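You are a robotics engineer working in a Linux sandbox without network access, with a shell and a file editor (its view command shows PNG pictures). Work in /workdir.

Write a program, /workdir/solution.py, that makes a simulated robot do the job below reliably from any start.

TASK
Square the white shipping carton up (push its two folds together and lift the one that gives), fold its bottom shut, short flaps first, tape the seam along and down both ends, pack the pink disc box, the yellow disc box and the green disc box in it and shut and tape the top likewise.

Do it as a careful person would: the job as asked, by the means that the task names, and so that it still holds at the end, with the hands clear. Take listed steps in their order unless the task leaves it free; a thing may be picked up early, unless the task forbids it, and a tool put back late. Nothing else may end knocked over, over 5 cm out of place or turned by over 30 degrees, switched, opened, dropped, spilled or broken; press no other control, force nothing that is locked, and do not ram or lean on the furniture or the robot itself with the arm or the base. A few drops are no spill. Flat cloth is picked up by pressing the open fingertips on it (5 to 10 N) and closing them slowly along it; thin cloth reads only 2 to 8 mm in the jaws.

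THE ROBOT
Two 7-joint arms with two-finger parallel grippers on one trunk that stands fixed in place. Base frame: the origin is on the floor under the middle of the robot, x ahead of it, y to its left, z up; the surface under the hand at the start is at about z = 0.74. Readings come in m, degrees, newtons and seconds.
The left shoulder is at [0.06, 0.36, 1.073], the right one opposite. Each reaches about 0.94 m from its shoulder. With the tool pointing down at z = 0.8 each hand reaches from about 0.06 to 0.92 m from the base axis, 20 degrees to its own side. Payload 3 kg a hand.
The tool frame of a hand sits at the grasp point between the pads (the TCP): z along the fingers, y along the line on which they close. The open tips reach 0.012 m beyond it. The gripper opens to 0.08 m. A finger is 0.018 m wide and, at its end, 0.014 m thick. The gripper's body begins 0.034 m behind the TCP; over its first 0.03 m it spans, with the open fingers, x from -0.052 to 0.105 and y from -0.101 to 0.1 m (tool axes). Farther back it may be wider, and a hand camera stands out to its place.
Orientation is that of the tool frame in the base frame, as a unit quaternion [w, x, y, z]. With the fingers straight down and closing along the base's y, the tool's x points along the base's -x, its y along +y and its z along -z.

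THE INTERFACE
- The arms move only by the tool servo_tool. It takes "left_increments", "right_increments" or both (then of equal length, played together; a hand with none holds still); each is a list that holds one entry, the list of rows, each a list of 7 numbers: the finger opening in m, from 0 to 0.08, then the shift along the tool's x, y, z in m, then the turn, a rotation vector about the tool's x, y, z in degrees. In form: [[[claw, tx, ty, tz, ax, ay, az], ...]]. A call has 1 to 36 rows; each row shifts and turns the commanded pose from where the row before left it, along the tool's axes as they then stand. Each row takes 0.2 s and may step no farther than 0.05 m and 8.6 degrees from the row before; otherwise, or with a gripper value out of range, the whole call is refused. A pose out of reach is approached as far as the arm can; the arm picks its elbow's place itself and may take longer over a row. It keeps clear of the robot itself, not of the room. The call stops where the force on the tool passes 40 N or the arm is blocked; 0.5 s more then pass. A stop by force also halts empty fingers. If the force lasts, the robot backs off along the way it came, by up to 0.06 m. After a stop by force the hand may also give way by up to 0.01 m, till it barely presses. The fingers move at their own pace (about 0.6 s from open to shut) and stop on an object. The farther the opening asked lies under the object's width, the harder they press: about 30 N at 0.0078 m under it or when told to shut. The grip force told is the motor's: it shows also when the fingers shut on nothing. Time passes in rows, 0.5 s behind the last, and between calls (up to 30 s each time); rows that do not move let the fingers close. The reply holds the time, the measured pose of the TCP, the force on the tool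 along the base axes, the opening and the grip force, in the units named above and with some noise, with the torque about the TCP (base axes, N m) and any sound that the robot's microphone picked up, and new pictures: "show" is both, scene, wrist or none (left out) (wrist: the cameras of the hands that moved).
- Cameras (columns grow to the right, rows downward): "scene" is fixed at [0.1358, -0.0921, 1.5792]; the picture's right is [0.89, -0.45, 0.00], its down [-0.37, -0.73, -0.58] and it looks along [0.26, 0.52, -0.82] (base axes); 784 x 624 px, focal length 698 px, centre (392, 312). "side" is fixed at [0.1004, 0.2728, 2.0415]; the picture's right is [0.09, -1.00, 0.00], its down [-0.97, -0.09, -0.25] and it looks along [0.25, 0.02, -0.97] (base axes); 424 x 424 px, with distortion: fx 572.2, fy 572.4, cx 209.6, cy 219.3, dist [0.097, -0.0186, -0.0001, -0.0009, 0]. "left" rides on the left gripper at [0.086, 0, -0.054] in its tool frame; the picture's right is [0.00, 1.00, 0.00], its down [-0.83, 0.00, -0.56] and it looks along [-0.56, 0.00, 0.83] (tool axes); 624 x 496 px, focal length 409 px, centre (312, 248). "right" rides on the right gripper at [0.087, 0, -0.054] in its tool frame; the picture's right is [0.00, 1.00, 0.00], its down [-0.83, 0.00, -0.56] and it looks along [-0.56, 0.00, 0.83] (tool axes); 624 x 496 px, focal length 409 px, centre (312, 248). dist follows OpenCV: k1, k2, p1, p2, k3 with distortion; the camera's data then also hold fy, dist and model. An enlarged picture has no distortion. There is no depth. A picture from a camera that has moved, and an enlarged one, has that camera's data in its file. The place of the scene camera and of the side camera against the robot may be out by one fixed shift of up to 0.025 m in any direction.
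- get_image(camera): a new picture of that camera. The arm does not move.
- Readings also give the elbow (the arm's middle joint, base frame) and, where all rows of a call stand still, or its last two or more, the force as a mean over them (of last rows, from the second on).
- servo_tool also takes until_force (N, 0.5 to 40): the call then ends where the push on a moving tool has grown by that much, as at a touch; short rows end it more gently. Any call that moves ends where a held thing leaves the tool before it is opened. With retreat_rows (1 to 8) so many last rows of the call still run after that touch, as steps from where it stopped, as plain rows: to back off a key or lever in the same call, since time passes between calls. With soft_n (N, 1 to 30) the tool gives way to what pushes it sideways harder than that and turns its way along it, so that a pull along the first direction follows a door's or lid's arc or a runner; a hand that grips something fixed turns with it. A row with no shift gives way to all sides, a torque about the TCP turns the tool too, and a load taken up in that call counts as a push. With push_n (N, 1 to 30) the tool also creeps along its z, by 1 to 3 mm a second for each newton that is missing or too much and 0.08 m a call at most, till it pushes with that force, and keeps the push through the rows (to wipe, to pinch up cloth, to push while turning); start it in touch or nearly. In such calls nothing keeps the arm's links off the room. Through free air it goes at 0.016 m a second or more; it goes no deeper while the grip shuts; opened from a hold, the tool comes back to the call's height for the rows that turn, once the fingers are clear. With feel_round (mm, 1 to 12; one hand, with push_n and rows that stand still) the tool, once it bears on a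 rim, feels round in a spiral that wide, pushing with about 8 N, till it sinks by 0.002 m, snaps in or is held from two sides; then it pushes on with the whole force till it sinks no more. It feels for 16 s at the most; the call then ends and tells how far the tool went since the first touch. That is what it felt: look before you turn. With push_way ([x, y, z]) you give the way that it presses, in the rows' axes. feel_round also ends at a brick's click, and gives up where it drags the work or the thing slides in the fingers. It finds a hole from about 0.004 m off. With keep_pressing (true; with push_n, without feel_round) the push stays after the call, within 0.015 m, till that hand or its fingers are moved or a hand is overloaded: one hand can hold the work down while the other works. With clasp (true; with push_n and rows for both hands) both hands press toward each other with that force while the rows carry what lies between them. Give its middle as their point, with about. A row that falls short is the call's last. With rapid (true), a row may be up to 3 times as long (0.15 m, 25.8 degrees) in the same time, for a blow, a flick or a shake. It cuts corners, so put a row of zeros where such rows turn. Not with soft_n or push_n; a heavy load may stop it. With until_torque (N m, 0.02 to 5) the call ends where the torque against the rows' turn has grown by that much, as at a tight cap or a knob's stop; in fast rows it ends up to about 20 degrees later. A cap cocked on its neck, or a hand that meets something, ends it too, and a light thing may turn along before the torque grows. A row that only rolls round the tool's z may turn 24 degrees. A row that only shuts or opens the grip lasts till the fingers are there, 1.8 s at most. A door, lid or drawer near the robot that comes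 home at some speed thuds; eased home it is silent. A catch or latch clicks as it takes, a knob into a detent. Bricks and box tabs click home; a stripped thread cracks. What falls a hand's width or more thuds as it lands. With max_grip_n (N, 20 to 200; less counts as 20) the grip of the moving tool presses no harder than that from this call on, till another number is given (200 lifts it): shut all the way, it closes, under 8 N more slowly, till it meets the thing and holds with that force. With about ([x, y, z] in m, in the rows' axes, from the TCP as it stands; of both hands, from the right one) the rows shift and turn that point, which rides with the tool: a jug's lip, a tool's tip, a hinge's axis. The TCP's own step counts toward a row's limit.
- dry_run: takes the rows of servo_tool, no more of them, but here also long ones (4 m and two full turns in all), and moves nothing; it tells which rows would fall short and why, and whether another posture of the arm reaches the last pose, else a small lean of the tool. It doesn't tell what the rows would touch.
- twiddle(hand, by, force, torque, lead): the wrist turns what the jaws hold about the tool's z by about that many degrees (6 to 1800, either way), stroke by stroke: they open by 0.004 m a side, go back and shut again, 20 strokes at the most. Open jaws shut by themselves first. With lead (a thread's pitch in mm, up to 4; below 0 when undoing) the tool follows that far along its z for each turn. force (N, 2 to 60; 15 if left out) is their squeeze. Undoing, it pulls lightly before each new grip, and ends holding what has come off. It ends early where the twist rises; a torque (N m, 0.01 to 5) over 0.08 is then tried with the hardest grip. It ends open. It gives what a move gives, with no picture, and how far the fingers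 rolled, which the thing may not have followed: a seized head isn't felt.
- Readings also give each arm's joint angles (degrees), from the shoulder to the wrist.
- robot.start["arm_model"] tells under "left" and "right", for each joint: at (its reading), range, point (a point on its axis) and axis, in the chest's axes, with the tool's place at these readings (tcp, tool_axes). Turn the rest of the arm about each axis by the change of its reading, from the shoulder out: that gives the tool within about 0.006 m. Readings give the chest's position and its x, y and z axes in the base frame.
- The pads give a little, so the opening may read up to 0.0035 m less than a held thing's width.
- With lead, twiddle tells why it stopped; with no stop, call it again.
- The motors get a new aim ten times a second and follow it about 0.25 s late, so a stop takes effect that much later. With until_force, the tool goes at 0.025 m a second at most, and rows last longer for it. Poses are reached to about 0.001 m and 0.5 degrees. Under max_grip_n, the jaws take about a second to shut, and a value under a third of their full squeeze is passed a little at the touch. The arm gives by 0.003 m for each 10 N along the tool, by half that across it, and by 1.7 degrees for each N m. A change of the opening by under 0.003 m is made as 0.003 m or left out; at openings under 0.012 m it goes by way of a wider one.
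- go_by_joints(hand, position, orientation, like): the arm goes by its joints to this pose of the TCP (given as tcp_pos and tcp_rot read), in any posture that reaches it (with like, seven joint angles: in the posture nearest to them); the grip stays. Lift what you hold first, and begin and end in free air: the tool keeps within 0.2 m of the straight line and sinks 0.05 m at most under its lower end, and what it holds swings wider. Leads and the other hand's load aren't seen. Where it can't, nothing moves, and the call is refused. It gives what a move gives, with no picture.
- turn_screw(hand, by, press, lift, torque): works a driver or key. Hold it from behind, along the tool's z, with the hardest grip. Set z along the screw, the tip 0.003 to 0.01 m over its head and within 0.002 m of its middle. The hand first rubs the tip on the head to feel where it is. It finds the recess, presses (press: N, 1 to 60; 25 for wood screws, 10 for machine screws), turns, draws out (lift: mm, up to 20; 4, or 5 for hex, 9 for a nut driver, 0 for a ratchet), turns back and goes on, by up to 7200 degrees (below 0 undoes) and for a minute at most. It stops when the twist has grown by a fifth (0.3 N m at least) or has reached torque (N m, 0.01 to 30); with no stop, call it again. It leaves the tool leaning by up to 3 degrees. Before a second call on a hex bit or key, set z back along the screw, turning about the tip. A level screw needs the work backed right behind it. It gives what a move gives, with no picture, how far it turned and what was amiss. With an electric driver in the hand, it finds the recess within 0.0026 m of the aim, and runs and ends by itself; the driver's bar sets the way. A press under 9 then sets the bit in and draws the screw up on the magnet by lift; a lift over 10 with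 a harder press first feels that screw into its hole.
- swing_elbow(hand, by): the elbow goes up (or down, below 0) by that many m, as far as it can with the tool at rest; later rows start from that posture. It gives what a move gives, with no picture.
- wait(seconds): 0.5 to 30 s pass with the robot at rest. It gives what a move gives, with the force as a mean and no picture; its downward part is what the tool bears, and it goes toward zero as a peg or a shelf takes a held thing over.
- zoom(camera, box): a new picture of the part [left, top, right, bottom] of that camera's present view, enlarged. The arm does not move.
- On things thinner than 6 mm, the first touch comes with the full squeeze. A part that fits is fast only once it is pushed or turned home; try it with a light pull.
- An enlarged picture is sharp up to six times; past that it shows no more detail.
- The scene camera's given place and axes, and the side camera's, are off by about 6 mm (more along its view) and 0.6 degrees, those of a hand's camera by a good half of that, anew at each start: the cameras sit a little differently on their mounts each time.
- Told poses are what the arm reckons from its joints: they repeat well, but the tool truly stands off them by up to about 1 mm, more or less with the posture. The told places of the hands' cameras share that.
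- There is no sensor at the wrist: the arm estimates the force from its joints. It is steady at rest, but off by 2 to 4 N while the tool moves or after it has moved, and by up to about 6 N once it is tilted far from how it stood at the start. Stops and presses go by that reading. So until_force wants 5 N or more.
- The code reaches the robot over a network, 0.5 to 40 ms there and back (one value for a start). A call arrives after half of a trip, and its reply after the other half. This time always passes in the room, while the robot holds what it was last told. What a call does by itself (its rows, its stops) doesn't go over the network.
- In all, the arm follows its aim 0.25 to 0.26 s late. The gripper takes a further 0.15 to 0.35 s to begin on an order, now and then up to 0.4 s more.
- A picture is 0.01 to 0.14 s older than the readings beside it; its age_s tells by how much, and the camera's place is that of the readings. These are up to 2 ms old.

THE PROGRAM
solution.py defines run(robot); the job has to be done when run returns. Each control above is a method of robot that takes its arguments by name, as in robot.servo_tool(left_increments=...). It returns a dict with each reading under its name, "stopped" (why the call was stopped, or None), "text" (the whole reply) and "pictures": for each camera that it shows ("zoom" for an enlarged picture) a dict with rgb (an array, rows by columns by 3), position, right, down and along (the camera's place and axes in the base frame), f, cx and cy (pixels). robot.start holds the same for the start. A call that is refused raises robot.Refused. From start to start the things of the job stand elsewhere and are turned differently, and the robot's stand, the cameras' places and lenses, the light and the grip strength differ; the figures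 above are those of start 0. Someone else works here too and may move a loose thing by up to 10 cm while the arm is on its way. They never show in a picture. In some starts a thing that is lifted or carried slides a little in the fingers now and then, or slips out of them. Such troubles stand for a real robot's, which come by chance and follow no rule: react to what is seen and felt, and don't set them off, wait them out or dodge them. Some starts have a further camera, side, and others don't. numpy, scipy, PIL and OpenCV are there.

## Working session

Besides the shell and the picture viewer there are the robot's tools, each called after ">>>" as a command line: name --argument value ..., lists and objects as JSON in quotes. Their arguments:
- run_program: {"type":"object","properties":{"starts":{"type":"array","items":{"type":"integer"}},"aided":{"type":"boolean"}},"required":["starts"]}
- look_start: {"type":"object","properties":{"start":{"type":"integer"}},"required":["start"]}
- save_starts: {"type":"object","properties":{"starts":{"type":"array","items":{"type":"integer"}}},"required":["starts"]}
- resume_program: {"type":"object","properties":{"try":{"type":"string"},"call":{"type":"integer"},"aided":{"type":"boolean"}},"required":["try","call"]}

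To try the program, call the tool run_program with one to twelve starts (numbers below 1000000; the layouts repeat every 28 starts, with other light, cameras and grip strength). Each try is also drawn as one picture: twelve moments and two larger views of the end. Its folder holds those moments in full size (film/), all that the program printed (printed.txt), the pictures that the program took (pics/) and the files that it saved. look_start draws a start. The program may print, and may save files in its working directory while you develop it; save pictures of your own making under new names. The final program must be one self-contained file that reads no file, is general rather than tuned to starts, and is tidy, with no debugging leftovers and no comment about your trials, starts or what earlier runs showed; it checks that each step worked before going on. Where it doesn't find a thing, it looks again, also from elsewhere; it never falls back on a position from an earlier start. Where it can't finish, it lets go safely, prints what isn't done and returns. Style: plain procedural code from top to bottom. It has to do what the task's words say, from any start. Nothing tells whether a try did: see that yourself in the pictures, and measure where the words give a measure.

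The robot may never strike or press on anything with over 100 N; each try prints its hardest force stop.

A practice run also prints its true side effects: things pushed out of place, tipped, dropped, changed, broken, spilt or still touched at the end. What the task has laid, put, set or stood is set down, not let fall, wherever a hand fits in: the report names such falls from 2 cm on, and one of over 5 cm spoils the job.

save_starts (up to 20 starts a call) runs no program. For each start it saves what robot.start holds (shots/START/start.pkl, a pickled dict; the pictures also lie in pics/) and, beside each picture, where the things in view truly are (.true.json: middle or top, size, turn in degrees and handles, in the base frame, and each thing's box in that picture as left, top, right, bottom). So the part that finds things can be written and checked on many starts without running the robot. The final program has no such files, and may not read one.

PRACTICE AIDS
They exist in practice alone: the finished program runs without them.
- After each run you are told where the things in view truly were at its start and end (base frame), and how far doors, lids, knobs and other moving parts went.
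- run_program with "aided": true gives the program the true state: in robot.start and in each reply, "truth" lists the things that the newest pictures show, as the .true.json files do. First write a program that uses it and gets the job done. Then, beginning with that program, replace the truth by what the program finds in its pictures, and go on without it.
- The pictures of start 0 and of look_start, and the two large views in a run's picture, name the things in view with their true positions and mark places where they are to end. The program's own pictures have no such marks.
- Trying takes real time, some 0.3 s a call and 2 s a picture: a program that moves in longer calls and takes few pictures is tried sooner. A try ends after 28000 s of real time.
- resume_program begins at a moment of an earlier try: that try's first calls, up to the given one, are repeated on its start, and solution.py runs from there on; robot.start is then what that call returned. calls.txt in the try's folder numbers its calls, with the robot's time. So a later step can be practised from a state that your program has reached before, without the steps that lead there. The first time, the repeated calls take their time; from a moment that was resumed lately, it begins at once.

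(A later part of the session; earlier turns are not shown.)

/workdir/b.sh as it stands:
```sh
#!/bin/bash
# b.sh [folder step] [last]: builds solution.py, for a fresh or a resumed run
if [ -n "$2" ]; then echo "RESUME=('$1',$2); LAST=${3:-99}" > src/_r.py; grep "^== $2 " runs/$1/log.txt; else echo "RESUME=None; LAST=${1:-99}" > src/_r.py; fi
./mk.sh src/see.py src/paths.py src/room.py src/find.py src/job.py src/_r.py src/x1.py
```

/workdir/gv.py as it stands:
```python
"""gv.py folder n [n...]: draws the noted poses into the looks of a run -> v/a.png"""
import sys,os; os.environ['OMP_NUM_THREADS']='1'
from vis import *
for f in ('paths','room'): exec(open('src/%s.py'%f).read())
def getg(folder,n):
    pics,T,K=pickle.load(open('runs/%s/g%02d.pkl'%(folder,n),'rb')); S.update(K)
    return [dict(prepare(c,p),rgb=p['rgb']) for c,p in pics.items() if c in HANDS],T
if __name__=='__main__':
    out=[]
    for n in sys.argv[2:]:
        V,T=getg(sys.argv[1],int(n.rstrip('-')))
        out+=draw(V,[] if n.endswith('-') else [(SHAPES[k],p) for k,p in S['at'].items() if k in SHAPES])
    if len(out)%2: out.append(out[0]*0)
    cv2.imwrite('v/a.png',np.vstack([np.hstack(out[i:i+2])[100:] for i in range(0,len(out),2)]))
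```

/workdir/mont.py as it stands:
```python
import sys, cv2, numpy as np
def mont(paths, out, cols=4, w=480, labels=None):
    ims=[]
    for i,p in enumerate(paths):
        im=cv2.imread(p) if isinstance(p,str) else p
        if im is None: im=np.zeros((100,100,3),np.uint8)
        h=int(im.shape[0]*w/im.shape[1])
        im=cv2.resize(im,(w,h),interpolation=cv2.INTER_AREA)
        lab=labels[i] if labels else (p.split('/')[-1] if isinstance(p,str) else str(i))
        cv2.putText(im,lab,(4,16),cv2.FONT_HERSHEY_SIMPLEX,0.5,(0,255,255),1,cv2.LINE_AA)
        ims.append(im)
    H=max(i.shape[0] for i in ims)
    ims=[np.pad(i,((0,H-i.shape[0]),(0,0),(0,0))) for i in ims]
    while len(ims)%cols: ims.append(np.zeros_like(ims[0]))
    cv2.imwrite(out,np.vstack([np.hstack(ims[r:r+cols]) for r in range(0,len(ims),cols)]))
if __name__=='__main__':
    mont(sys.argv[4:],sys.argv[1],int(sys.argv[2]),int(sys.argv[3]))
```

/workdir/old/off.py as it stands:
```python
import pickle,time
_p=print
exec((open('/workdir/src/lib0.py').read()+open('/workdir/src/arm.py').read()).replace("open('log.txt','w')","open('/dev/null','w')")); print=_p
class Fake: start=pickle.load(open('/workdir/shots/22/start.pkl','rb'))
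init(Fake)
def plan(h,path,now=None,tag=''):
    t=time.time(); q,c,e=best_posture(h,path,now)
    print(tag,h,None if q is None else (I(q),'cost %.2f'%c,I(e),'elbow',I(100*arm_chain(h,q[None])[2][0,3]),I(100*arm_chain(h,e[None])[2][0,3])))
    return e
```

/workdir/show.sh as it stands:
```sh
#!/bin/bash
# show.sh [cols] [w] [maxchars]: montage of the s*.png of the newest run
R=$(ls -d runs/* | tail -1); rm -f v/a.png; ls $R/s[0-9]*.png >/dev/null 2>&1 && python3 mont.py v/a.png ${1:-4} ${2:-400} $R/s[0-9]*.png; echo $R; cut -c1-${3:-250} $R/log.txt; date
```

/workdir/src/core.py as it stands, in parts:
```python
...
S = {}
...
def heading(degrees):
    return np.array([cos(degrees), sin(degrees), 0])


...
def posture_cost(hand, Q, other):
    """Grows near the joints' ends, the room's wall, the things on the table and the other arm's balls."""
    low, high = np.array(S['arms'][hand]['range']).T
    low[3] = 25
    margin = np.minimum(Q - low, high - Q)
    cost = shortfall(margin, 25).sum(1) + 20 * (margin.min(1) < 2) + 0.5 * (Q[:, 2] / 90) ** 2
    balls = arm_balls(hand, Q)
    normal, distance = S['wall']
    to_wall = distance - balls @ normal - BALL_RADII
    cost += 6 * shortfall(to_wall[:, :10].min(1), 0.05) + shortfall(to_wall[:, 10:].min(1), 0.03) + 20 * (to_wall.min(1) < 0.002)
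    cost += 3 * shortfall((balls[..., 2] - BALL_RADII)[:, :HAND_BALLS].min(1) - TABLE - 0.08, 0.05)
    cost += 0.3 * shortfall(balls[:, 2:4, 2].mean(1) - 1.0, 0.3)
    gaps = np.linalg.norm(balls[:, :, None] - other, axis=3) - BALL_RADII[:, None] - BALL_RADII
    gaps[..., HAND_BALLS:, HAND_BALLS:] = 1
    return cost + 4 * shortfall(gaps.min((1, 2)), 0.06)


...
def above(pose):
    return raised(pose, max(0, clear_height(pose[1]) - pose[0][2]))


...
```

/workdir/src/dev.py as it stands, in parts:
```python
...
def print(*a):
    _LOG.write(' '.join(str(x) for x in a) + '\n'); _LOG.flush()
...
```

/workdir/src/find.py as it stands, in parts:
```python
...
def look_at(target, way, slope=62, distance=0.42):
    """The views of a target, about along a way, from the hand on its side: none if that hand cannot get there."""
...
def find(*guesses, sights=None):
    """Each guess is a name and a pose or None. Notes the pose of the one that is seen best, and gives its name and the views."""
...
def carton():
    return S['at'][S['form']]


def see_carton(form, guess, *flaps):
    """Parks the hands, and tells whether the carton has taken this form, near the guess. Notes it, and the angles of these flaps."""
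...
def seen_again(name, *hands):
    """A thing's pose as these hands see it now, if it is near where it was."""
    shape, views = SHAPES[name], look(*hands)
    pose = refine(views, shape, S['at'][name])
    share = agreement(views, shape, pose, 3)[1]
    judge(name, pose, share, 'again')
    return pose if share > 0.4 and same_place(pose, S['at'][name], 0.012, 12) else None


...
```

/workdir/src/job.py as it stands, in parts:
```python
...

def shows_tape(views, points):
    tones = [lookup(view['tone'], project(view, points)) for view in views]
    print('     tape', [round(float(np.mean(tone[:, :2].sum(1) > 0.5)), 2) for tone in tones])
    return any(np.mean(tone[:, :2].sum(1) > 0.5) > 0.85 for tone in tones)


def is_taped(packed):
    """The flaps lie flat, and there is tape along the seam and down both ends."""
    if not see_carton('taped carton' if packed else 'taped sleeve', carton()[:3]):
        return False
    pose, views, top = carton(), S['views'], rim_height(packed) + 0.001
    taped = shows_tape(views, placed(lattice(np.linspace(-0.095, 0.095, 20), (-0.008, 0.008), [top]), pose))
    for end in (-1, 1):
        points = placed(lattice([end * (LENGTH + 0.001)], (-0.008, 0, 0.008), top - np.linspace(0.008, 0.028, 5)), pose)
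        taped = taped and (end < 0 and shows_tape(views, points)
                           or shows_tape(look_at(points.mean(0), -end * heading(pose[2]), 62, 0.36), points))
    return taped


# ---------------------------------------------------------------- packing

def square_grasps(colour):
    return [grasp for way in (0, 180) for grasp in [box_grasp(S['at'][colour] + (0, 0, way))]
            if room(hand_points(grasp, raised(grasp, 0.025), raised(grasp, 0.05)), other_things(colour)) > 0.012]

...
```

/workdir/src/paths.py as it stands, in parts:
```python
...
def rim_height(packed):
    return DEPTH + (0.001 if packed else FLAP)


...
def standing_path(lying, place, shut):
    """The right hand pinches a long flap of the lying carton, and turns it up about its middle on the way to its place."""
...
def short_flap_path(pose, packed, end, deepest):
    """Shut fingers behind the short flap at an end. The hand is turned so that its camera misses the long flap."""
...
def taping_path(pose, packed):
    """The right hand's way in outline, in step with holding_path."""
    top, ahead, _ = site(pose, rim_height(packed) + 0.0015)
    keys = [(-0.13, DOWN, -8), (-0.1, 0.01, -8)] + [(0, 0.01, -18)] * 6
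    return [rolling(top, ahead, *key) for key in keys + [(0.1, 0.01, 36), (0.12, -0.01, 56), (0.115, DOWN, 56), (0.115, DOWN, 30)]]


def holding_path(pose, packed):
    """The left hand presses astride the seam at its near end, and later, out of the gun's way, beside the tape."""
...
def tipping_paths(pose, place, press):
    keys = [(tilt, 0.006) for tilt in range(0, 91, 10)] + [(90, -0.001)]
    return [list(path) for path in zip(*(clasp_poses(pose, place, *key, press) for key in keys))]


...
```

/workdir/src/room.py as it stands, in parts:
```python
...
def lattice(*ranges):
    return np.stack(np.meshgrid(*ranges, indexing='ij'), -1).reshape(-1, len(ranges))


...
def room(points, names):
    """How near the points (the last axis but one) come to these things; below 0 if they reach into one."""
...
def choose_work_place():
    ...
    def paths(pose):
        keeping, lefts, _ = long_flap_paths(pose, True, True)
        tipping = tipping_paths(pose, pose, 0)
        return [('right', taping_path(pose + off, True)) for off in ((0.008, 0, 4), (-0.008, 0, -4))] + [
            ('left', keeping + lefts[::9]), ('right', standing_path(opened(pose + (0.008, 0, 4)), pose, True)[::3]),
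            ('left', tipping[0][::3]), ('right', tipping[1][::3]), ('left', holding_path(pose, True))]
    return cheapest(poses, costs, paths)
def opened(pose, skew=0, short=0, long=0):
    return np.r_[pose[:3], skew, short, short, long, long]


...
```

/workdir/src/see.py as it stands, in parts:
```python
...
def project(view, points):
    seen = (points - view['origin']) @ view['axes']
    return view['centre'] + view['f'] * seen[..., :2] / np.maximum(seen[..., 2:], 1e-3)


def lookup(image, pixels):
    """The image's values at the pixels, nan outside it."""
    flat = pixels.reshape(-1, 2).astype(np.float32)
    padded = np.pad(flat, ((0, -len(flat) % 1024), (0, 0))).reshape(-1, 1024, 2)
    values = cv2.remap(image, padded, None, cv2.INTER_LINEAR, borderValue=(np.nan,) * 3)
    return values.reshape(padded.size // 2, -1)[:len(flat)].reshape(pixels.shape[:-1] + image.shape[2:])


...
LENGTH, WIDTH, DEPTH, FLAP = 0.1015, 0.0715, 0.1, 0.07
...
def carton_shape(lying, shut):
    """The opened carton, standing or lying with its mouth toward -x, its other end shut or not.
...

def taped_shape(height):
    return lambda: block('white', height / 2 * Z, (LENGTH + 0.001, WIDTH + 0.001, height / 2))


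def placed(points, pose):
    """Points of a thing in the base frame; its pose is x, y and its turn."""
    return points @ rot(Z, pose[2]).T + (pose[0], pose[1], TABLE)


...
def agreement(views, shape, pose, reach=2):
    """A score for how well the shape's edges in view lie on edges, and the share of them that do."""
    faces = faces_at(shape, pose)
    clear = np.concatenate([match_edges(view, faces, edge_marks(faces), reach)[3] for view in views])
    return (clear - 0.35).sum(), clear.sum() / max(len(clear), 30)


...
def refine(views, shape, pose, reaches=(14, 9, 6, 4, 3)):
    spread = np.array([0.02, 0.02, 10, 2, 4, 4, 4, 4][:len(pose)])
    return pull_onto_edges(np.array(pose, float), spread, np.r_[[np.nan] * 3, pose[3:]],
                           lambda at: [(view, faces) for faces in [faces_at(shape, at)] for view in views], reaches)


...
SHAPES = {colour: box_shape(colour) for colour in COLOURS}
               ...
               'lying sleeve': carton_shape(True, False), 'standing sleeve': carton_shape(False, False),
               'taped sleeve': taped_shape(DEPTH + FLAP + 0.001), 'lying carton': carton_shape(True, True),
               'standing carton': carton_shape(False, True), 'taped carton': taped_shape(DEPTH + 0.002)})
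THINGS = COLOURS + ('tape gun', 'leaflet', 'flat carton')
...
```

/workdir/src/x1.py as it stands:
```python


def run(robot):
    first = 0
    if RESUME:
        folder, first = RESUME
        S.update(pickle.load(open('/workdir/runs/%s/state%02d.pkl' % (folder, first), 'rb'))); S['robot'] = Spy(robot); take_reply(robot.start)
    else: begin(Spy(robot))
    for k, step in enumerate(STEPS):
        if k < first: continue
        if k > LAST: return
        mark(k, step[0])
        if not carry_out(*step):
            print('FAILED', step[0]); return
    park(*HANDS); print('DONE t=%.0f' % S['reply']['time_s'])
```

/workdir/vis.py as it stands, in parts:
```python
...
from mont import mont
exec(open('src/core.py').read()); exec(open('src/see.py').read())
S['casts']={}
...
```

View /workdir/v/a.png

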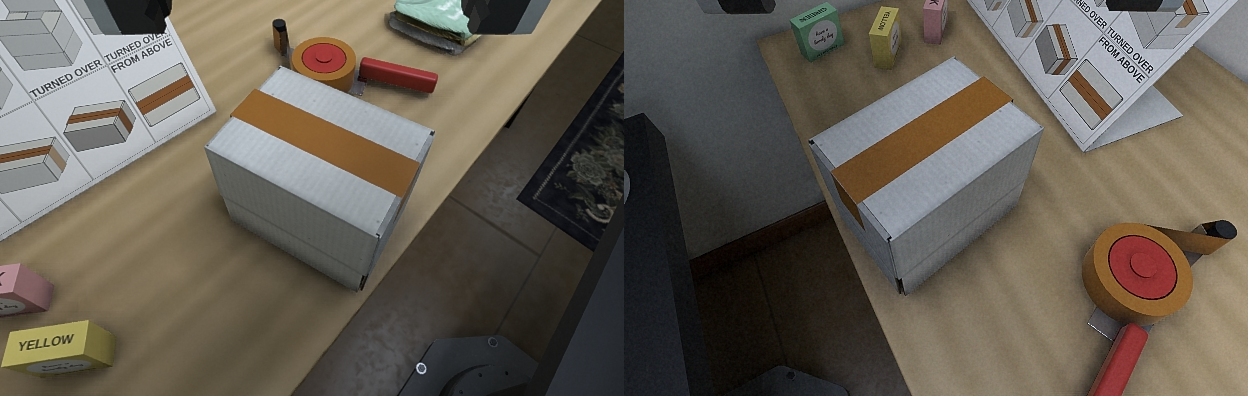

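```bash
cd /workdir; python3 - <<'E'
p='src/job.py'; s=open(p).read()
a=s.index("def shows_tape"); b=s.index("# ---------------------------------------------------------------- packing")
s=s[:a]+'''def shows_tape(views, points):
    tones = [lookup(view['tone'], project(view, points)) for view in views]
    print('     tape', [round(float(np.mean(tone[:, :2].sum(1) > 0.5)), 2) for tone in tones])
    return any(np.mean(tone[:, :2].sum(1) > 0.5) > 0.85 for tone in tones)


def is_taped(packed):
    """There is tape along the seam, as low as the flaps lie when they are flat, and down each end that a hand can look at."""
    see_carton(S['form'], opened(carton(), 0, 90, 90))
    views, top = S['views'], rim_height(packed) + 0.001
    pose = refine(views, SHAPES[S['form']], opened(carton(), 0, 90, 90), (6, 4, 3))
    if not shows_tape(views, placed(lattice(np.linspace(-0.095, 0.095, 20), (-0.008, 0.008), [top]), pose)):
        return False
    S['at'][S['form']] = pose
    for end in (-1, 1):
        points = placed(lattice([end * (LENGTH + 0.001)], (-0.008, 0, 0.008), top - np.linspace(0.008, 0.028, 5)), pose)
        if end > 0 or not shows_tape(views, points):
            closer = look_at(points.mean(0), -end * heading(pose[2]), 62, 0.36)
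            if closer and not shows_tape(closer, points):
                return False
    return True


'''+s[b:]
open(p,'w').write(s)
p='src/see.py'; s=open(p).read()
a=s.index("def taped_shape"); b=s.index("def placed")
s=s[:a]+s[b:]
s=s.replace("""               'taped sleeve': taped_shape(DEPTH + FLAP + 0.001), 'lying carton': carton_shape(True, True),
               'standing carton': carton_shape(False, True), 'taped carton': taped_shape(DEPTH + 0.002)})""","""               'lying carton': carton_shape(True, True), 'standing carton': carton_shape(False, True)})""")
open(p,'w').write(s)
E
grep -n "taped" src/*.py | grep -v is_taped; ./b.sh 063_start6 6
```

```text
== 6 tape the bottom t=383 call=150 g=20 cpu=2
```

```bash
cd /workdir; grep -E "^(149|150|151) " runs/063_start6/calls.txt
```

```text
149 382.6 s get_image
150 382.6 s get_image
151 384.2 s get_image
```

>>> resume_program --try "063_start6" --call 150 --aided true

```text
start 6: the program ran to its end; ended at 1092 s after 321 calls; force stops 0; side effects: none; picture: runs/064_start6/film.png
truly, at the start (base frame, m): white shipping carton middle [0.515, 0.251, 0.741], turned -8.0 degrees; disc box middle [0.685, 0.446, 0.778], turned -130.0 degrees; white shipping carton inside top [0.509, 0.206, 0.813], turned -8.0 degrees; disc box middle [0.575, 0.428, 0.778], turned -130.0 degrees; disc box middle [0.475, 0.501, 0.778], turned -166.0 degrees; white shipping carton left top flap middle [0.497, 0.336, 0.747], turned to 0.0 degrees (shut 90.0, open 0.0); white shipping carton left wall middle [0.485, 0.255, 0.747], turned to 2.0 degrees (shut 90.0, open 0.0); white shipping carton front top flap middle [0.527, 0.335, 0.742], turned to 0.0 degrees (shut 90.0, open 0.0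); white shipping carton left bottom flap middle [0.473, 0.174, 0.747], turned to 0.0 degrees (shut 90.0, open 0.0); white shipping carton front bottom flap middle [0.503, 0.166, 0.741], turned to 0.0 degrees (shut 90.0, open 0.0); red tape gun middle [0.626, -0.115, 0.769], turned 23.0 degrees; white shipping carton back bottom flap middle [0.641, 0.146, 0.75], turned to 0.0 degrees (shut 90.0, open 0.0); white shipping carton right bottom flap middle [0.671, 0.145, 0.744], turned to -0.0 degrees (shut 90.0, open 0.0); white shipping carton back wall middle [0.653, 0.231, 0.75], turned to 178.0 degrees (shut 90.0, open 0.0); white shipping carton right wall middle [0.683, 0.226, 0.744], turned to 2.0 degrees (shut 90.0, open 0.0); white shipping carton back top flap middle [0.666, 0.315, 0.75], turned to 0.0 degrees (shut 90.0, open 0.0)
truly, at the end (base frame, m): white shipping carton middle [0.502, 0.177, 0.791], turned 4.0 degrees; disc box middle [0.55, 0.137, 0.784], turned 4.0 degrees; white shipping carton inside top [0.507, 0.106, 0.747], turned 4.0 degrees; white shipping carton back top flap middle [0.51, 0.07, 0.841], turned to 90.2 degrees (shut 90.0, open 0.0); white shipping carton left top flap middle [0.441, 0.101, 0.838], turned to 90.0 degrees (shut 90.0, open 0.0); white shipping carton front top flap middle [0.505, 0.142, 0.841], turned to 90.3 degrees (shut 90.0, open 0.0); white shipping carton right top flap middle [0.573, 0.111, 0.838], turned to 90.0 degrees (shut 90.0, open 0.0); white shipping carton back wall middle [0.513, 0.035, 0.791], turned to 90.2 degrees (shut 90.0, open 0.0); white shipping carton left wall middle [0.406, 0.099, 0.791], turned to 89.8 degrees (shut 90.0, open 0.0)
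truly, parts that move: white shipping carton left top flap turns from 90 (shut) to 0 (open) degrees: 0 at the start, 0 to 101.8 on the way, 90 at the end; white shipping carton left wall turns from 90 (shut) to 0 (open) degrees: 2 at the start, 2 to 91.1 on the way, 89.8 at the end; white shipping carton front top flap turns from 90 (shut) to 0 (open) degrees: 0 at the start, -109.3 to 90.3 on the way, 90.3 at the end; white shipping carton left bottom flap turns from 90 (shut) to 0 (open) degrees: 0 at the start, 0 to 95.1 on the way, 89.7 at the end; white shipping carton front bottom flap turns from 90 (shut) to 0 (open) degrees: 0 at the start, -1.5 to 90.3 on the way, 90 at the end; white shipping carton back bottom flap turns from 90 (shut) to 0 (open) degrees: 0 at the start, -1.5 to 90.4 on the way, 90 at the end; white shipping carton right bottom flap turns from 90 (shut) to 0 (open) degrees: -0 at the start, -0 to 95.7 on the way, 89.7 at the end; white shipping carton back wall turns from 90 (shut) to 0 (open) degrees: 178 at the start, 88.9 to 178 on the way, 90.2 at the end
```

```bash
cd /workdir; ./show.sh 2 600 200
```

```text
runs/064_start6
== 6 tape the bottom t=383 call=150 g=20 cpu=0
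  see tapegun 626,-116,23 q0.88 
   reach left rank 2.1 J 17,-20,18,135,7,64,42 -> 83,7,-66,143,77,42,-126 
   reach right rank 1.5 J 2,-1,20,120,1,49,-2 -> -4,-14,49,152,122,65,6 
  again stanslee 494,108,11,-1,87,82,51,53 q0.81 err 3,-3,0
  again tapegun 626,-114,23 q0.72 err 0,1,0
     !! t=498.0 heard: snap
    -121,-48:-2,-6 -120,-48:-2,-6 -118,-48:-1,-7 -116,-48:-2,-6 -115,-48:-1,-7 -113,-48:0,-6 -112,-48:2,-6 -110,-48:2,-7r -109,-3:1,-6r -99,10:1,-2r -85,10:-1,0r -60,9:-1,1r -30,9:-1,2r 0,8:0,0r 30,8:
[down] t=518.9 | R p=601,-144,771 e=0,0,0 F=-3,0,-3 g=22.0
  see stanslee 493,110,11,0,85,79,66,69 q0.52 err 0,-2,0
     truth  fbf=90 bbf=90 rbf=90 lbf=90 rw=90 ftf=2 | C 479,182,860 yaw -169 tilt 90
     tape [1.0, 1.0]
     tape [0.53, 1.0]
     tape [1.0]
== 7 lay the carton down t=536 call=220 g=27 cpu=3
  see lyincart 508,110,5,0,-3,4,2,1 q0.60 err -1,-2,0
     truth  rw=90 rbf=90 bbf=90 fbf=90 | C 502,183,843 yaw -85 tilt 90
== 8 stand it upright t=582 call=239 g=28 cpu=5
  again lyincart 507,113,5,-1,-3,6,3,1 q0.58 err -1,1,0
  see stancart 506,109,6,0,1,1,-1,2 q0.59 err 1,-3,0
     truth  lw=90 | C 497,183,791 yaw 6 tilt 90
== 9 spread the long top flaps t=615 call=256 g=30 cpu=7
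  again stancart 505,111,6,1,3,2,-1,-1 q0.66 err 0,-1,0
  see stancart 506,109,6,0,2,1,-58,-56 q0.78 err 1,-2,0
     flaps 0,2,1,-58,-56
     truth  btf=-59 ftf=-60 lw=90 | C 497,182,791 yaw 6 tilt 90
== 10 pack the pink box t=636 call=268 g=32 cpu=8
  see pink 689,442,49 q0.76 err 4,-4,-1
  again pink 684,445,50 q0.72 err -1,-1,0
  again pink 690,440,50 q0.19 err 5,-6,0
SNAG Trouble while trying to pack the pink box: the pink is not where it was.
   <snag> ftf=-60 rw=90 rbf=90 fbf=90 bbf=90 lbf=90 | C 497,182,791 yaw 6 tilt 90
[snag] t=647.8 | L p=696,452,861 e=-1,1,0 F=1,-2,-2 q=-9,32,1,106,-1,42,-138 | R p=352,-166,1280 e=-1,0,0 F=-2,2,0 q=1,-44,19,126,19,89,-45
  see stancart 505,109,6,0,3,1,-58,-56 q0.78 err 0,-2,0
     truth  btf=-59 ftf=-60 lw=90 | C 497,182,791 yaw 6 tilt 90
     inside [0.0, 0.0]
SNAG not done pack the pink box
  see pink 688,443,50 q0.76 err 3,-3,0
  again pink 684,446,50 q0.73 err -1,0,0
  again pink 684,445,50 q0.76 err -1,-1,0
  again stancart 507,110,6,0,2,-1,-57,-58 q0.76 err 2,-1,0
[in] t=691.7 | L p=537,140,817 e=-1,1,0 F=0,-1,0 g=31.0
  see stancart 505,110,6,0,3,1,-58,-57 q0.74 err 0,-1,0
     truth  btf=-58 ftf=-60 lw=90 | C 497,182,791 yaw 6 tilt 90
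     inside [0.12, 0.21]
== 11 pack the yellow box t=701 call=305 g=41 cpu=12
  see yell 576,425,50 q0.79 err 1,-3,0
  again yell 574,427,50 q0.77 err -1,-1,0
  again yell 574,427,50 q0.82 err -1,-1,0
  again stancart 507,111,6,-1,2,-1,-57,-58 q0.65 err 2,0,0
[in] t=732.8 | L p=544,88,818 e=0,1,0 F=-2,-2,0 g=30.6
  see stancart 505,110,6,0,3,1,-58,-57 q0.69 err 0,0,0
     truth  ftf=-60 btf=-59 lw=90 | C 498,181,791 yaw 6 tilt 90
     inside [0.17, 0.19]
== 12 pack the green box t=742 call=326 g=46 cpu=14
  see gree 479,499,194 q0.71 err 4,-2,0
  again gree 478,500,194 q0.70 err 3,-1,0
   shift green 479,499,194 479,459,194 askew 30
  again gree 478,500,194 q0.81 err 3,-1,0
[grip] t=760.5 | L p=464,498,811 e=-2,0,0 F=0,-2,3 g=32.8
  see gree 474,460,39 q0.80 err 1,-3,1
  again gree 472,463,39 q0.74 err -1,0,1
  again gree 472,462,38 q0.75 err -1,-1,0
  again stancart 507,112,7,0,2,0,-58,-59 q0.63 err 1,2,1
[in] t=798.6 | L p=471,105,819 e=2,-1,2 F=0,-1,3 g=30.6
  see stancart 506,109,6,0,3,0,-58,-56 q0.65 
     truth  ftf=-60 btf=-59 lw=90 | C 498,181,791 yaw 6 tilt 90
     inside [0.19, 0.04]
== 13 fold the short top flaps t=810 call=362 g=54 cpu=20
  again stancart 506,110,6,0,0,1,-57,-55 q0.61 err 0,0,0
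[shorts] t=826.1 | L p=557,124,850 e=2,-1,2 F=0,-1,2 g=0.0 | R p=454,94,849 e=-2,0,2 F=-5,1,4 g=0.0
  see stancart 507,110,7,0,60,60,-58,-57 q0.77 err 0,-1,0
     flaps 0,60,60,-58,-57
     truth  ftf=-59 btf=-58 ltf=60 rtf=60 lw=90 | C 498,182,791 yaw 7 tilt 90
== 14 fold the long top flaps t=856 call=376 g=56 cpu=22
  again stancart 507,108,7,0,60,60,-54,-57 q0.84 err 0,-3,0
[A] t=880.8 | L p=502,148,848 e=0,0,1 F=-1,0,2 | R p=511,81,860 e=0,2,2 F=-3,5,3
[longs] t=897.5 | L p=503,141,857 e=0,-1,3 F=0,-2,9 | R p=511,79,857 e=0,0,3 F=-3,1,5
  see stancart 509,98,7,-1,85,79,44,45 q0.72 err 0,-2,0
     flaps -1,85,78,44,45
     truth  btf=45 ftf=44 ltf=86 rtf=86 lw=90 | C 500,171,791 yaw 7 tilt 90
== 15 tape the top t=927 call=398 g=58 cpu=24
  see tapegun 626,-115,22 q0.88 
   reach left rank 2.5 J 39,-16,-3,132,-1,63,44 -> 73,29,-57,136,93,57,-136 
  again stancart 511,97,7,-1,87,80,44,45 q0.88 err 2,-3,0
  again tapegun 627,-113,22 q0.75 err 1,1,-1
     !! t=1047.2 heard: snap
    -121,-48:-1,-8 -120,-48:-2,-8 -118,-48:-1,-7 -116,-48:-2,-7 -115,-48:-2,-7 -113,-48:0,-7 -112,-48:1,-8 -110,-48:1,-7 -109,-48:2,-7r -108,-3:3,-8rr -98,10:-1,-4r -85,10:-2,-4 -60,9:-1,-2r -30,8:-2,
[down] t=1069.1 | R p=602,-141,770 e=0,0,0 F=-3,0,-2 g=22.0
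  see stancart 508,104,4,0,85,78,64,65 q0.53 err 0,-2,0
     truth  btf=90 ftf=90 ltf=90 rtf=90 lw=90 | C 502,177,791 yaw 4 tilt 90
     tape [1.0, 1.0]
     tape [0.93, 1.0]
     tape [1.0]
DONE t=1092
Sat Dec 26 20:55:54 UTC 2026
```

View /workdir/runs/064_start6/film.png

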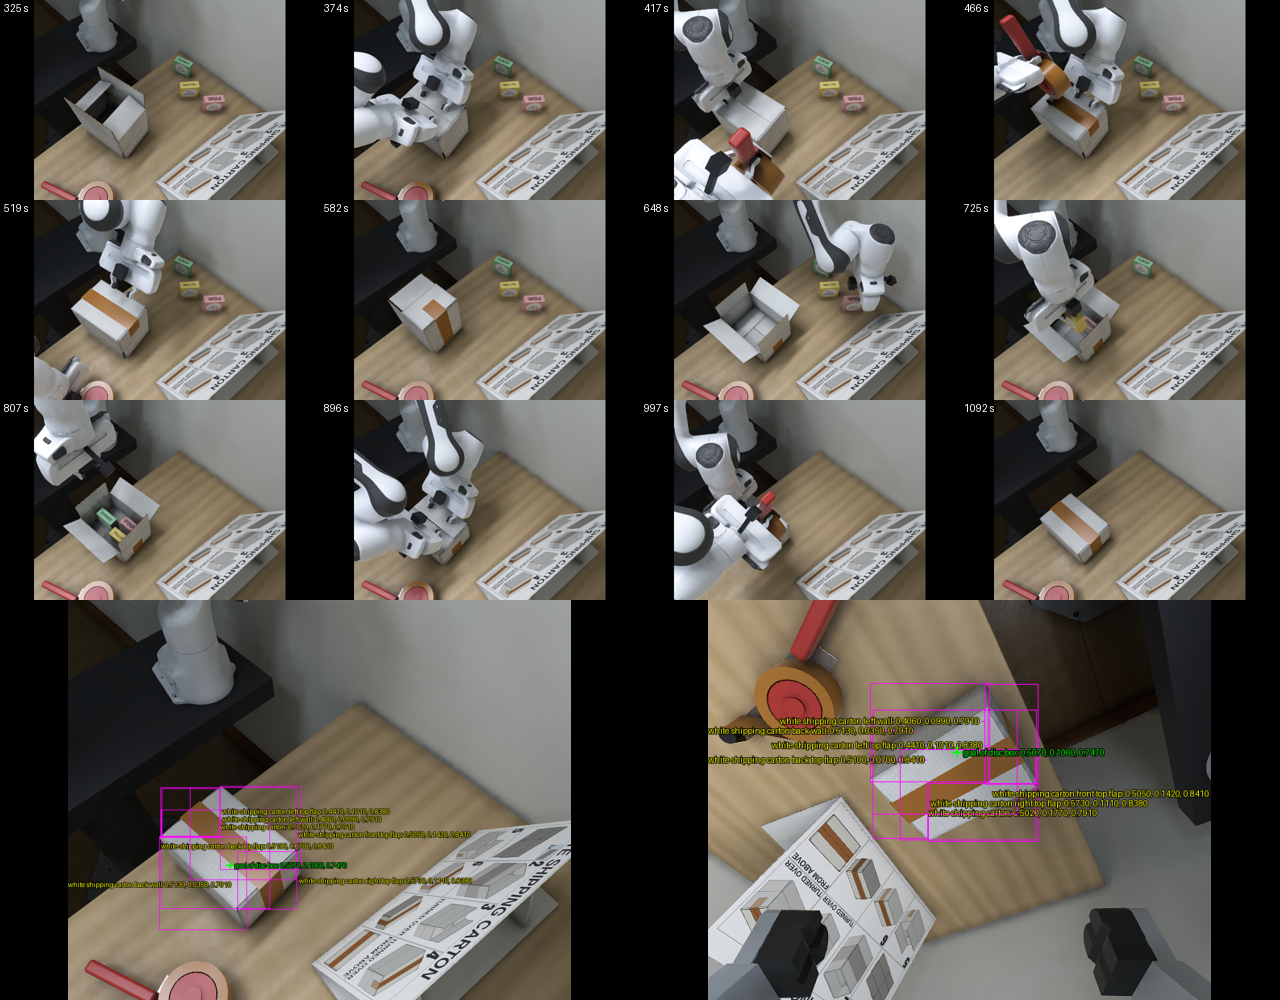

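```bash
cd /workdir; python3 gv.py 064_start6 34 35 | tail -3; cp solution.py old/sol064.py
```

```text
(no output)
```

View /workdir/v/a.png

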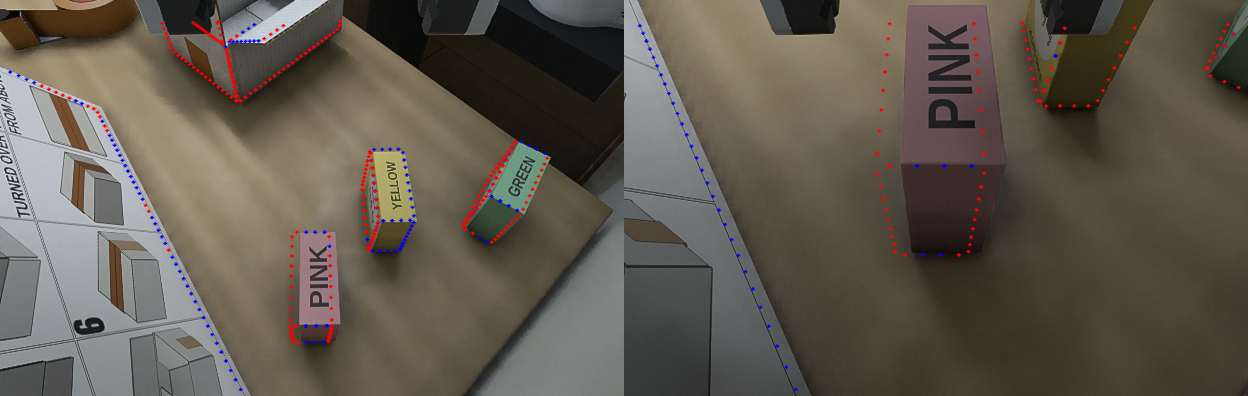

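```bash
cd /workdir; cut -c1-230 runs/060_start17/log.txt | grep -v "^  see\|truth" | tail -32; cat geo.py | head -40
```

```text
     !! t=236.5 left hand out of reach, approached as far as the arm can: row 8 (row 8: the arm is stretched; short by 0.011 m and 2.0 degrees)
     !! t=237.4 left hand out of reach, approached as far as the arm can: row 1 (row 1: the arm is stretched; short by 0.01 m and 2.0 degrees)
     !! t=238.2 left hand out of reach, approached as far as the arm can: row 1 (row 1: the arm is stretched; short by 0.01 m and 2.0 degrees)
SNAG Trouble while trying to fold the short bottom flaps: the left hand does not reach its place.
   <snag> rw=87 | C 606,169,860 yaw 174 tilt 90
[snag] t=238.2 | L p=722,98,1099 e=0,0,0 F=0,0,-1 g=0.0 q=19,55,3,28,2,111,-96 | R p=489,-42,1201 e=0,0,0 F=0,-1,1 q=35,-6,1,107,1,77,-12
     !! t=240.8 left hand out of reach, approached as far as the arm can: row 2 (row 2: the arm is stretched; short by 0.006 m and 0.0 degrees)
     flaps 3,0,0,-2,0
SNAG not done fold the short bottom flaps
     !! t=254.0 left hand out of reach, approached as far as the arm can: row 8 (row 8: the arm is stretched; short by 0.011 m and 2.0 degrees)
     !! t=254.7 left hand out of reach, approached as far as the arm can: row 1 (row 1: the arm is stretched; short by 0.01 m and 2.0 degrees)
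     !! t=255.4 left hand out of reach, approached as far as the arm can: row 1 (row 1: the arm is stretched; short by 0.01 m and 1.0 degrees)
SNAG Trouble while trying to fold the short bottom flaps: the left hand does not reach its place.
   <snag> rw=87 | C 606,169,860 yaw 174 tilt 90
[snag] t=255.4 | L p=720,96,1097 e=0,0,0 F=0,0,-1 g=0.0 q=19,56,4,26,1,112,-96 | R p=489,-42,1201 e=0,0,0 F=-1,0,0 q=35,-6,1,107,1,77,-13
     !! t=258.1 left hand out of reach, approached as far as the arm can: row 2 (row 2: the arm is stretched; short by 0.006 m and 0.0 degrees)
     flaps 3,0,0,-2,0
SNAG not done fold the short bottom flaps
     !! t=270.4 left hand out of reach, approached as far as the arm can: row 8 (row 8: the arm is stretched; short by 0.01 m and 2.0 degrees)
     !! t=271.1 left hand out of reach, approached as far as the arm can: row 1 (row 1: the arm is stretched; short by 0.009 m and 1.0 degrees)
     !! t=271.8 left hand out of reach, approached as far as the arm can: row 1 (row 1: the arm is stretched; short by 0.01 m and 1.0 degrees)
   reach left rank 8.3 s 19,51,5,36,0,108,-97 -> 17,46,7,72,4,92,-98 
     !! t=273.4 right hand out of reach, approached as far as the arm can: row 5 (row 5: the arm would meet the other arm; short by 0.012 m and 1.
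     !! t=274.1 right hand out of reach, approached as far as the arm can: row 1 (row 1: the arm would meet the other arm; short by 0.012 m and 1.
     !! t=274.8 right hand out of reach, approached as far as the arm can: row 1 (row 1: the arm would meet the other arm; short by 0.012 m and 1.
SNAG Trouble while trying to fold the short bottom flaps: the right hand does not reach its place.
   <snag> rw=87 | C 606,169,860 yaw 174 tilt 90
[snag] t=274.8 | L p=720,95,1096 e=-9,4,1 F=1,0,-1 g=0.0 q=19,56,5,27,0,112,-96 | R p=461,89,1103 e=0,0,0 F=0,-1,0 g=0.0 q=41,4,10,111,-15,58,-1
     !! t=277.5 left hand out of reach, approached as far as the arm can: row 2 (row 2: the arm is stretched; short by 0.006 m and 0.0 degrees)
     flaps 3,0,0,-2,0
SNAG not done fold the short bottom flaps
FAILED fold the short bottom flaps
import numpy as np, itertools
from off import load
g,_=load(quiet=True); globals().update({k:v for k,v in g.items() if k not in ('print',)})
def box(x,y,z,R=np.eye(3),t=np.zeros(3),name=''):
    lo,hi=np.array([x,y,z]).T; return (t+R@((lo+hi)/2),R,(hi-lo)/2,name)
def hand(pose,fingers=True):
    p,R,o=pose
    b=[((-.021,.021),(-.102,.102),(-.064,-.034),'body'),((-.03,.03),(-.1,.1),(-.1,-.064),'body2'),((-.052,-.02),(-.022,.022),(-.08,-.045),'block'),
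       ((.075,.111),(-.019,.019),(-.085,-.05),'cam'),((.03,.09),(-.008,.008),(-.115,-.075),'stalk'),((-.045,.045),(-.045,.045),(-.29,-.1),'link')]
    if fingers: b+=[((-.009,.009),(o/2,o/2+.014),(-.034,.012),'f1'),((-.009,.009),(-o/2-.014,-o/2),(-.034,.012),'f2')]
    return [box(x,y,z,R,p,n) for x,y,z,n in b]
U=np.array([v for v in itertools.product(np.linspace(-1,1,11),repeat=3) if sum(abs(np.array(v))==1)>=2])
def pts(b): return b[0]+(U*b[2])@b[1].T
def sd(P,b):
    q=np.abs((P-b[0])@b[1])-b[2]; return np.linalg.norm(np.maximum(q,0),axis=1)+np.minimum(q.max(1),0)
def sat(a,b):
    ax=np.vstack([a[1].T,b[1].T,np.cross(a[1].T[:,None],b[1].T[None]).reshape(-1,3)]); n=np.linalg.norm(ax,axis=1); ax=ax[n>1e-6]/n[n>1e-6,None]
    return (np.abs(ax@(a[0]-b[0]))-np.abs(ax@a[1])@a[2]-np.abs(ax@b[1])@b[2]).max()
def gap(A,B): return min((round(sat(a,b)*1000,1),a[3],b[3]) for a in A for b in B)
def flap(rim,inward,half,width,angle,drop=0,name='flap'):
    d=sin(angle)*inward+cos(angle)*Z; side=np.cross(Z,inward); R=np.column_stack([d,side,np.cross(d,side)])
    return box((0,.07),(-width,width),(-.0015,.0015),R,rim-half*inward-drop*Z,name)
def walls(rim,ahead,h=0.1):
    R=np.column_stack([ahead,np.cross(Z,ahead),Z])
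    return [box((-.103,.103),(s*.0715-.0015,s*.0715+.0015),(-h,0),R,rim,'long') for s in (1,-1)]+[box((s*.1015-.0015,s*.1015+.0015),(-.073,.073),(-h,-.0035),R,rim,'short') for s in (1,-1)]
from off import Fake
NB='sh up el el f3 f2 b13 b6 b0 wr t245 t2 t15 hb hb hb cam tip'.split()
def fresh(start=22):
    f=Fake(g,start); begin(f); S['plans']=0; return f
def why(hand,track,other=None):
    low,high=np.array(S['arms'][hand]['range']).T; low[3]=25
    for k,q in enumerate(track):
        a=arm_balls(hand,q[None])[0]; m=np.minimum(q-low,high-q); w=S['wall'][1]-a@S['wall'][0]-BALL_RADII
        s='  %s %-30s lim q%d %2d wall %s %d low %d'%(hand[0],I(q),m.argmin()+1,m.min(),NB[w.argmin()],w.min()*1000,((a[:,2]-BALL_RADII)[:13].min()-TABLE)*1000)
        if other is not None:
            b=other[min(k,len(other)-1)]; G=np.linalg.norm(a[:,None]-b[None],axis=2)-BALL_RADII[:,None]-BALL_RADII; G[13:,13:]=1
            i,j=np.unravel_index(G.argmin(),G.shape); s+=' gap %s-%s %d'%(NB[i],NB[j],G.min()*1000)
        print(s)
def best_pair(left,right,show=True):
    found=[]
```

```bash
cd /workdir; python3 - <<'E'
p='src/core.py'; s=open(p).read()
s=s.replace("low[3] = 25","low[3] = 30")
open(p,'w').write(s)
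p='src/room.py'; s=open(p).read()
s=s.replace("""        tipping = tipping_paths(pose, pose, 0)
        return [('right', taping_path(pose + off, True)) for off in ((0.008, 0, 4), (-0.008, 0, -4))] + [
            ('left', keeping + lefts[::9]), ('right', standing_path(opened(pose + (0.008, 0, 4)), pose, True)[::3]),
            ('left', tipping[0][::3]), ('right', tipping[1][::3]), ('left', holding_path(pose, True))]""",
"""        tipping, folding = tipping_paths(pose, pose, 0), short_flap_path(pose, False, 1, 105)
        return [('right', taping_path(pose + off, True)) for off in ((0.004, 0, 5), (-0.012, 0, -2))] + [
            ('left', keeping + lefts[::9]), ('right', standing_path(opened(pose + (0.008, 0, 4)), pose, True)[::3]),
            ('left', tipping[0][::3]), ('right', tipping[1][::3]), ('left', holding_path(pose, True)),
            ('left', [above(folding[0])] + folding[::12])]""")
open(p,'w').write(s)
p='src/find.py'; s=open(p).read()
s=s.replace("""    pose = refine(views, shape, S['at'][name])
    share = agreement(views, shape, pose, 3)[1]
""","""    tries = [refine(views, shape, S['at'][name], (first, 14, 9, 6, 4, 3)) for first in (14, 30)]
    pose = max(tries, key=lambda at: agreement(views, shape, at, 3))
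    share = agreement(views, shape, pose, 3)[1]
""")
open(p,'w').write(s)
E
time python3 t5.py 2>&1 | cut -c1-220
```

```text
 0 | work 429,66,6 4.0+5.3 n=50 gaps 121,127,228,9,14 1.3,2.3,0.3,0.2,0.5,0.0,0.7,0.0 21s | flat 454,189,10>360,180,-20 1.4+2.3 n=19 gaps 62,63,161,29,84 0.0,0.7,1.6 9s
 1 | work 541,98,5 0.6+0.6 n=12 gaps 23,112,23,52,60 0.1,0.2,0.0,0.2,0.0,0.0,0.0,0.0 7s | flat 623,165,-9>514,95,-6 0.7+2.2 n=36 gaps 21,149,34,31,150 0.0,0.6,1.6 11s
 2 | work 559,140,0 0.4+1.0 n=11 gaps 24,37,134,55,124 0.1,0.6,0.2,0.0,0.0,0.0,0.0,0.0 6s | flat 555,97,2>562,122,-24 2.6+2.2 n=43 gaps -14,38,79,35,153 0.0,0.6,1.6 12s
 3 | work 473,158,20 0.4+2.9 n=20 gaps 25,65,109,45,29 0.3,0.2,0.6,0.3,0.6,0.0,0.8,0.0 10s | flat 500,120,-38>444,121,2 0.6+2.3 n=45 gaps 67,43,101,33,109 0.0,0.6,1.6 12s
 4 | work 546,126,6 0.1+0.6 n=15 gaps 72,59,143,40,70 0.2,0.1,0.0,0.2,0.0,0.0,0.0,0.0 7s | flat 564,152,-75>555,195,-15 1.0+2.2 n=50 gaps 51,48,68,38,92 0.0,0.6,1.6 12s
 5 | work 512,127,5 0.0+1.0 n=24 gaps 73,65,134,52,84 0.1,0.5,0.0,0.1,0.1,0.0,0.1,0.0 10s | flat 487,236,32>446,143,-6 0.5+2.2 n=50 gaps 89,85,164,32,155 0.0,0.6,1.6 13s
 6 | work 511,118,7 0.1+1.0 n=10 gaps 156,49,83,51,40 0.1,0.3,0.0,0.2,0.1,0.0,0.2,0.0 5s | flat 584,241,82>454,144,1 1.2+2.2 n=12 gaps 120,34,93,31,157 0.0,0.6,1.6 7s
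 7 | work 487,129,12 0.8+1.7 n=19 gaps 22,132,79,41,19 0.2,0.3,0.1,0.3,0.3,0.0,0.5,0.0 10s | flat 492,137,-21>492,137,-21 -0.0+2.2 n=50 gaps 32,78,122,81,26 0.0,0.6,1.6 13s
 8 none
 9 | work 569,75,0 0.9+0.6 n=11 gaps 33,128,107,19,56 0.1,0.3,0.0,0.1,0.0,0.0,0.0,0.1 6s | flat 608,153,-59>500,165,-20 3.0+2.2 n=50 gaps -15,88,58,34,150 0.0,0.6,1.6 12s
10 | work 552,12,6 1.5+2.9 n=17 gaps 126,22,149,18,93 0.4,0.6,0.0,1.8,0.0,0.0,0.0,0.1 8s | flat 707,96,-18>510,135,5 2.9+2.2 n=27 gaps 57,-13,70,28,184 0.0,0.6,1.6 9s
11 | work 560,97,2 0.5+0.6 n=18 gaps 104,38,66,22,66 0.1,0.3,0.0,0.1,0.0,0.0,0.0,0.0 8s | flat 583,142,-39>486,158,-28 3.5+2.2 n=17 gaps 56,-13,22,22,142 0.0,0.6,1.6 8s
12 | work 546,84,6 0.2+0.6 n=8 gaps 69,147,72,41,132 0.1,0.2,0.0,0.3,0.0,0.0,0.0,0.0 5s | flat 709,120,3>489,121,0 1.0+2.2 n=9 gaps 73,111,43,17,242 0.0,0.6,1.6 6s
13 | work 530,102,6 0.3+0.7 n=24 gaps 24,61,46,40,65 0.1,0.3,0.0,0.2,0.0,0.0,0.1,0.0 10s | flat 511,117,-5>425,90,-15 0.8+2.2 n=50 gaps 46,113,119,40,193 0.0,0.6,1.6 13s
14 | work 545,92,8 0.3+0.6 n=10 gaps 54,121,190,27,53 0.1,0.2,0.0,0.3,0.0,0.0,0.0,0.0 6s | flat 585,134,26>510,148,-18 1.2+2.2 n=32 gaps 39,105,123,22,120 0.0,0.6,1.6 10s
15 | work 527,101,10 0.3+0.8 n=22 gaps 66,22,107,40,80 0.2,0.2,0.0,0.3,0.1,0.0,0.1,0.0 10s | flat 617,107,1>455,107,3 0.5+2.2 n=50 gaps 58,27,108,33,208 0.0,0.6,1.6 12s
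16 | work 537,45,0 0.3+1.4 n=13 gaps 150,40,47,64,87 0.3,0.6,0.0,0.5,0.0,0.0,0.0,0.0 6s | flat 615,75,1>525,45,0 0.0+2.2 n=50 gaps 190,73,65,51,165 0.0,0.6,1.6 12s
17 | work 526,126,2 0.2+0.9 n=17 gaps 98,137,30,41,97 0.1,0.7,0.0,0.0,0.0,0.0,0.0,0.0 8s | flat 563,188,12>495,146,2 0.9+2.2 n=35 gaps 117,133,40,17,165 0.0,0.6,1.6 10s
18 | work 551,89,2 0.2+0.6 n=16 gaps 52,40,43,54,61 0.1,0.4,0.0,0.2,0.0,0.0,0.0,0.0 8s | flat 477,84,1>477,84,1 -0.8+2.2 n=16 gaps 96,52,81,67,190 0.0,0.6,1.6 7s
19 | work 497,86,7 0.4+1.8 n=12 gaps 24,140,214,31,100 0.4,0.5,0.0,0.5,0.1,0.0,0.2,0.0 6s | flat 672,201,2>499,146,-24 1.1+2.2 n=29 gaps 28,105,111,29,113 0.0,0.6,1.6 9s
20 | work 502,70,6 0.5+1.9 n=13 gaps 149,81,91,20,103 0.4,0.6,0.0,0.6,0.1,0.0,0.1,0.0 7s | flat 609,154,-16>460,175,10 3.2+2.3 n=10 gaps 92,20,35,17,182 0.0,0.7,1.6 7s
21 | work 508,48,8 0.7+2.7 n=19 gaps 48,135,125,19,85 0.6,0.6,0.0,1.4,0.0,0.0,0.1,0.0 9s | flat 469,167,5>441,103,-14 0.9+2.2 n=31 gaps 31,84,104,24,151 0.0,0.6,1.6 9s
22 | work 506,124,7 0.5+1.1 n=19 gaps 22,27,164,42,108 0.1,0.4,0.0,0.2,0.2,0.0,0.2,0.0 8s | flat 570,120,0>509,124,-4 0.4+2.2 n=50 gaps 41,33,100,31,161 0.0,0.6,1.6 12s
23 | work 559,97,0 0.4+0.6 n=10 gaps 22,45,77,70,134 0.1,0.4,0.0,0.1,0.0,0.0,0.0,0.0 5s | flat 551,100,4>532,54,0 0.4+2.2 n=50 gaps 25,36,124,38,224 0.0,0.6,1.6 12s
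24 | work 552,115,0 0.3+0.8 n=18 gaps 23,117,49,54,189 0.1,0.6,0.0,0.0,0.0,0.0,0.0,0.0 8s | flat 640,106,-10>540,70,-16 0.8+2.2 n=17 gaps 26,88,56,21,224 0.0,0.6,1.6 8s
25 none
26 | work 546,142,6 0.3+0.9 n=22 gaps 44,38,150,40,53 0.5,0.2,0.0,0.1,0.0,0.0,0.0,0.0 10s | flat 610,152,4>570,175,-15 0.9+2.2 n=47 gaps 48,22,49,26,62 0.0,0.6,1.6 12s
27 | work 469,185,12 1.0+2.0 n=25 gaps 22,47,50,51,20 0.1,0.3,0.1,0.1,0.6,0.0,0.7,0.0 11s | flat 516,286,-11>490,170,-5 0.3+2.2 n=50 gaps 62,38,78,57,68 0.0,0.6,1.6 12s
real	4m33.792s
user	8m35.416s
sys	0m11.236s
```

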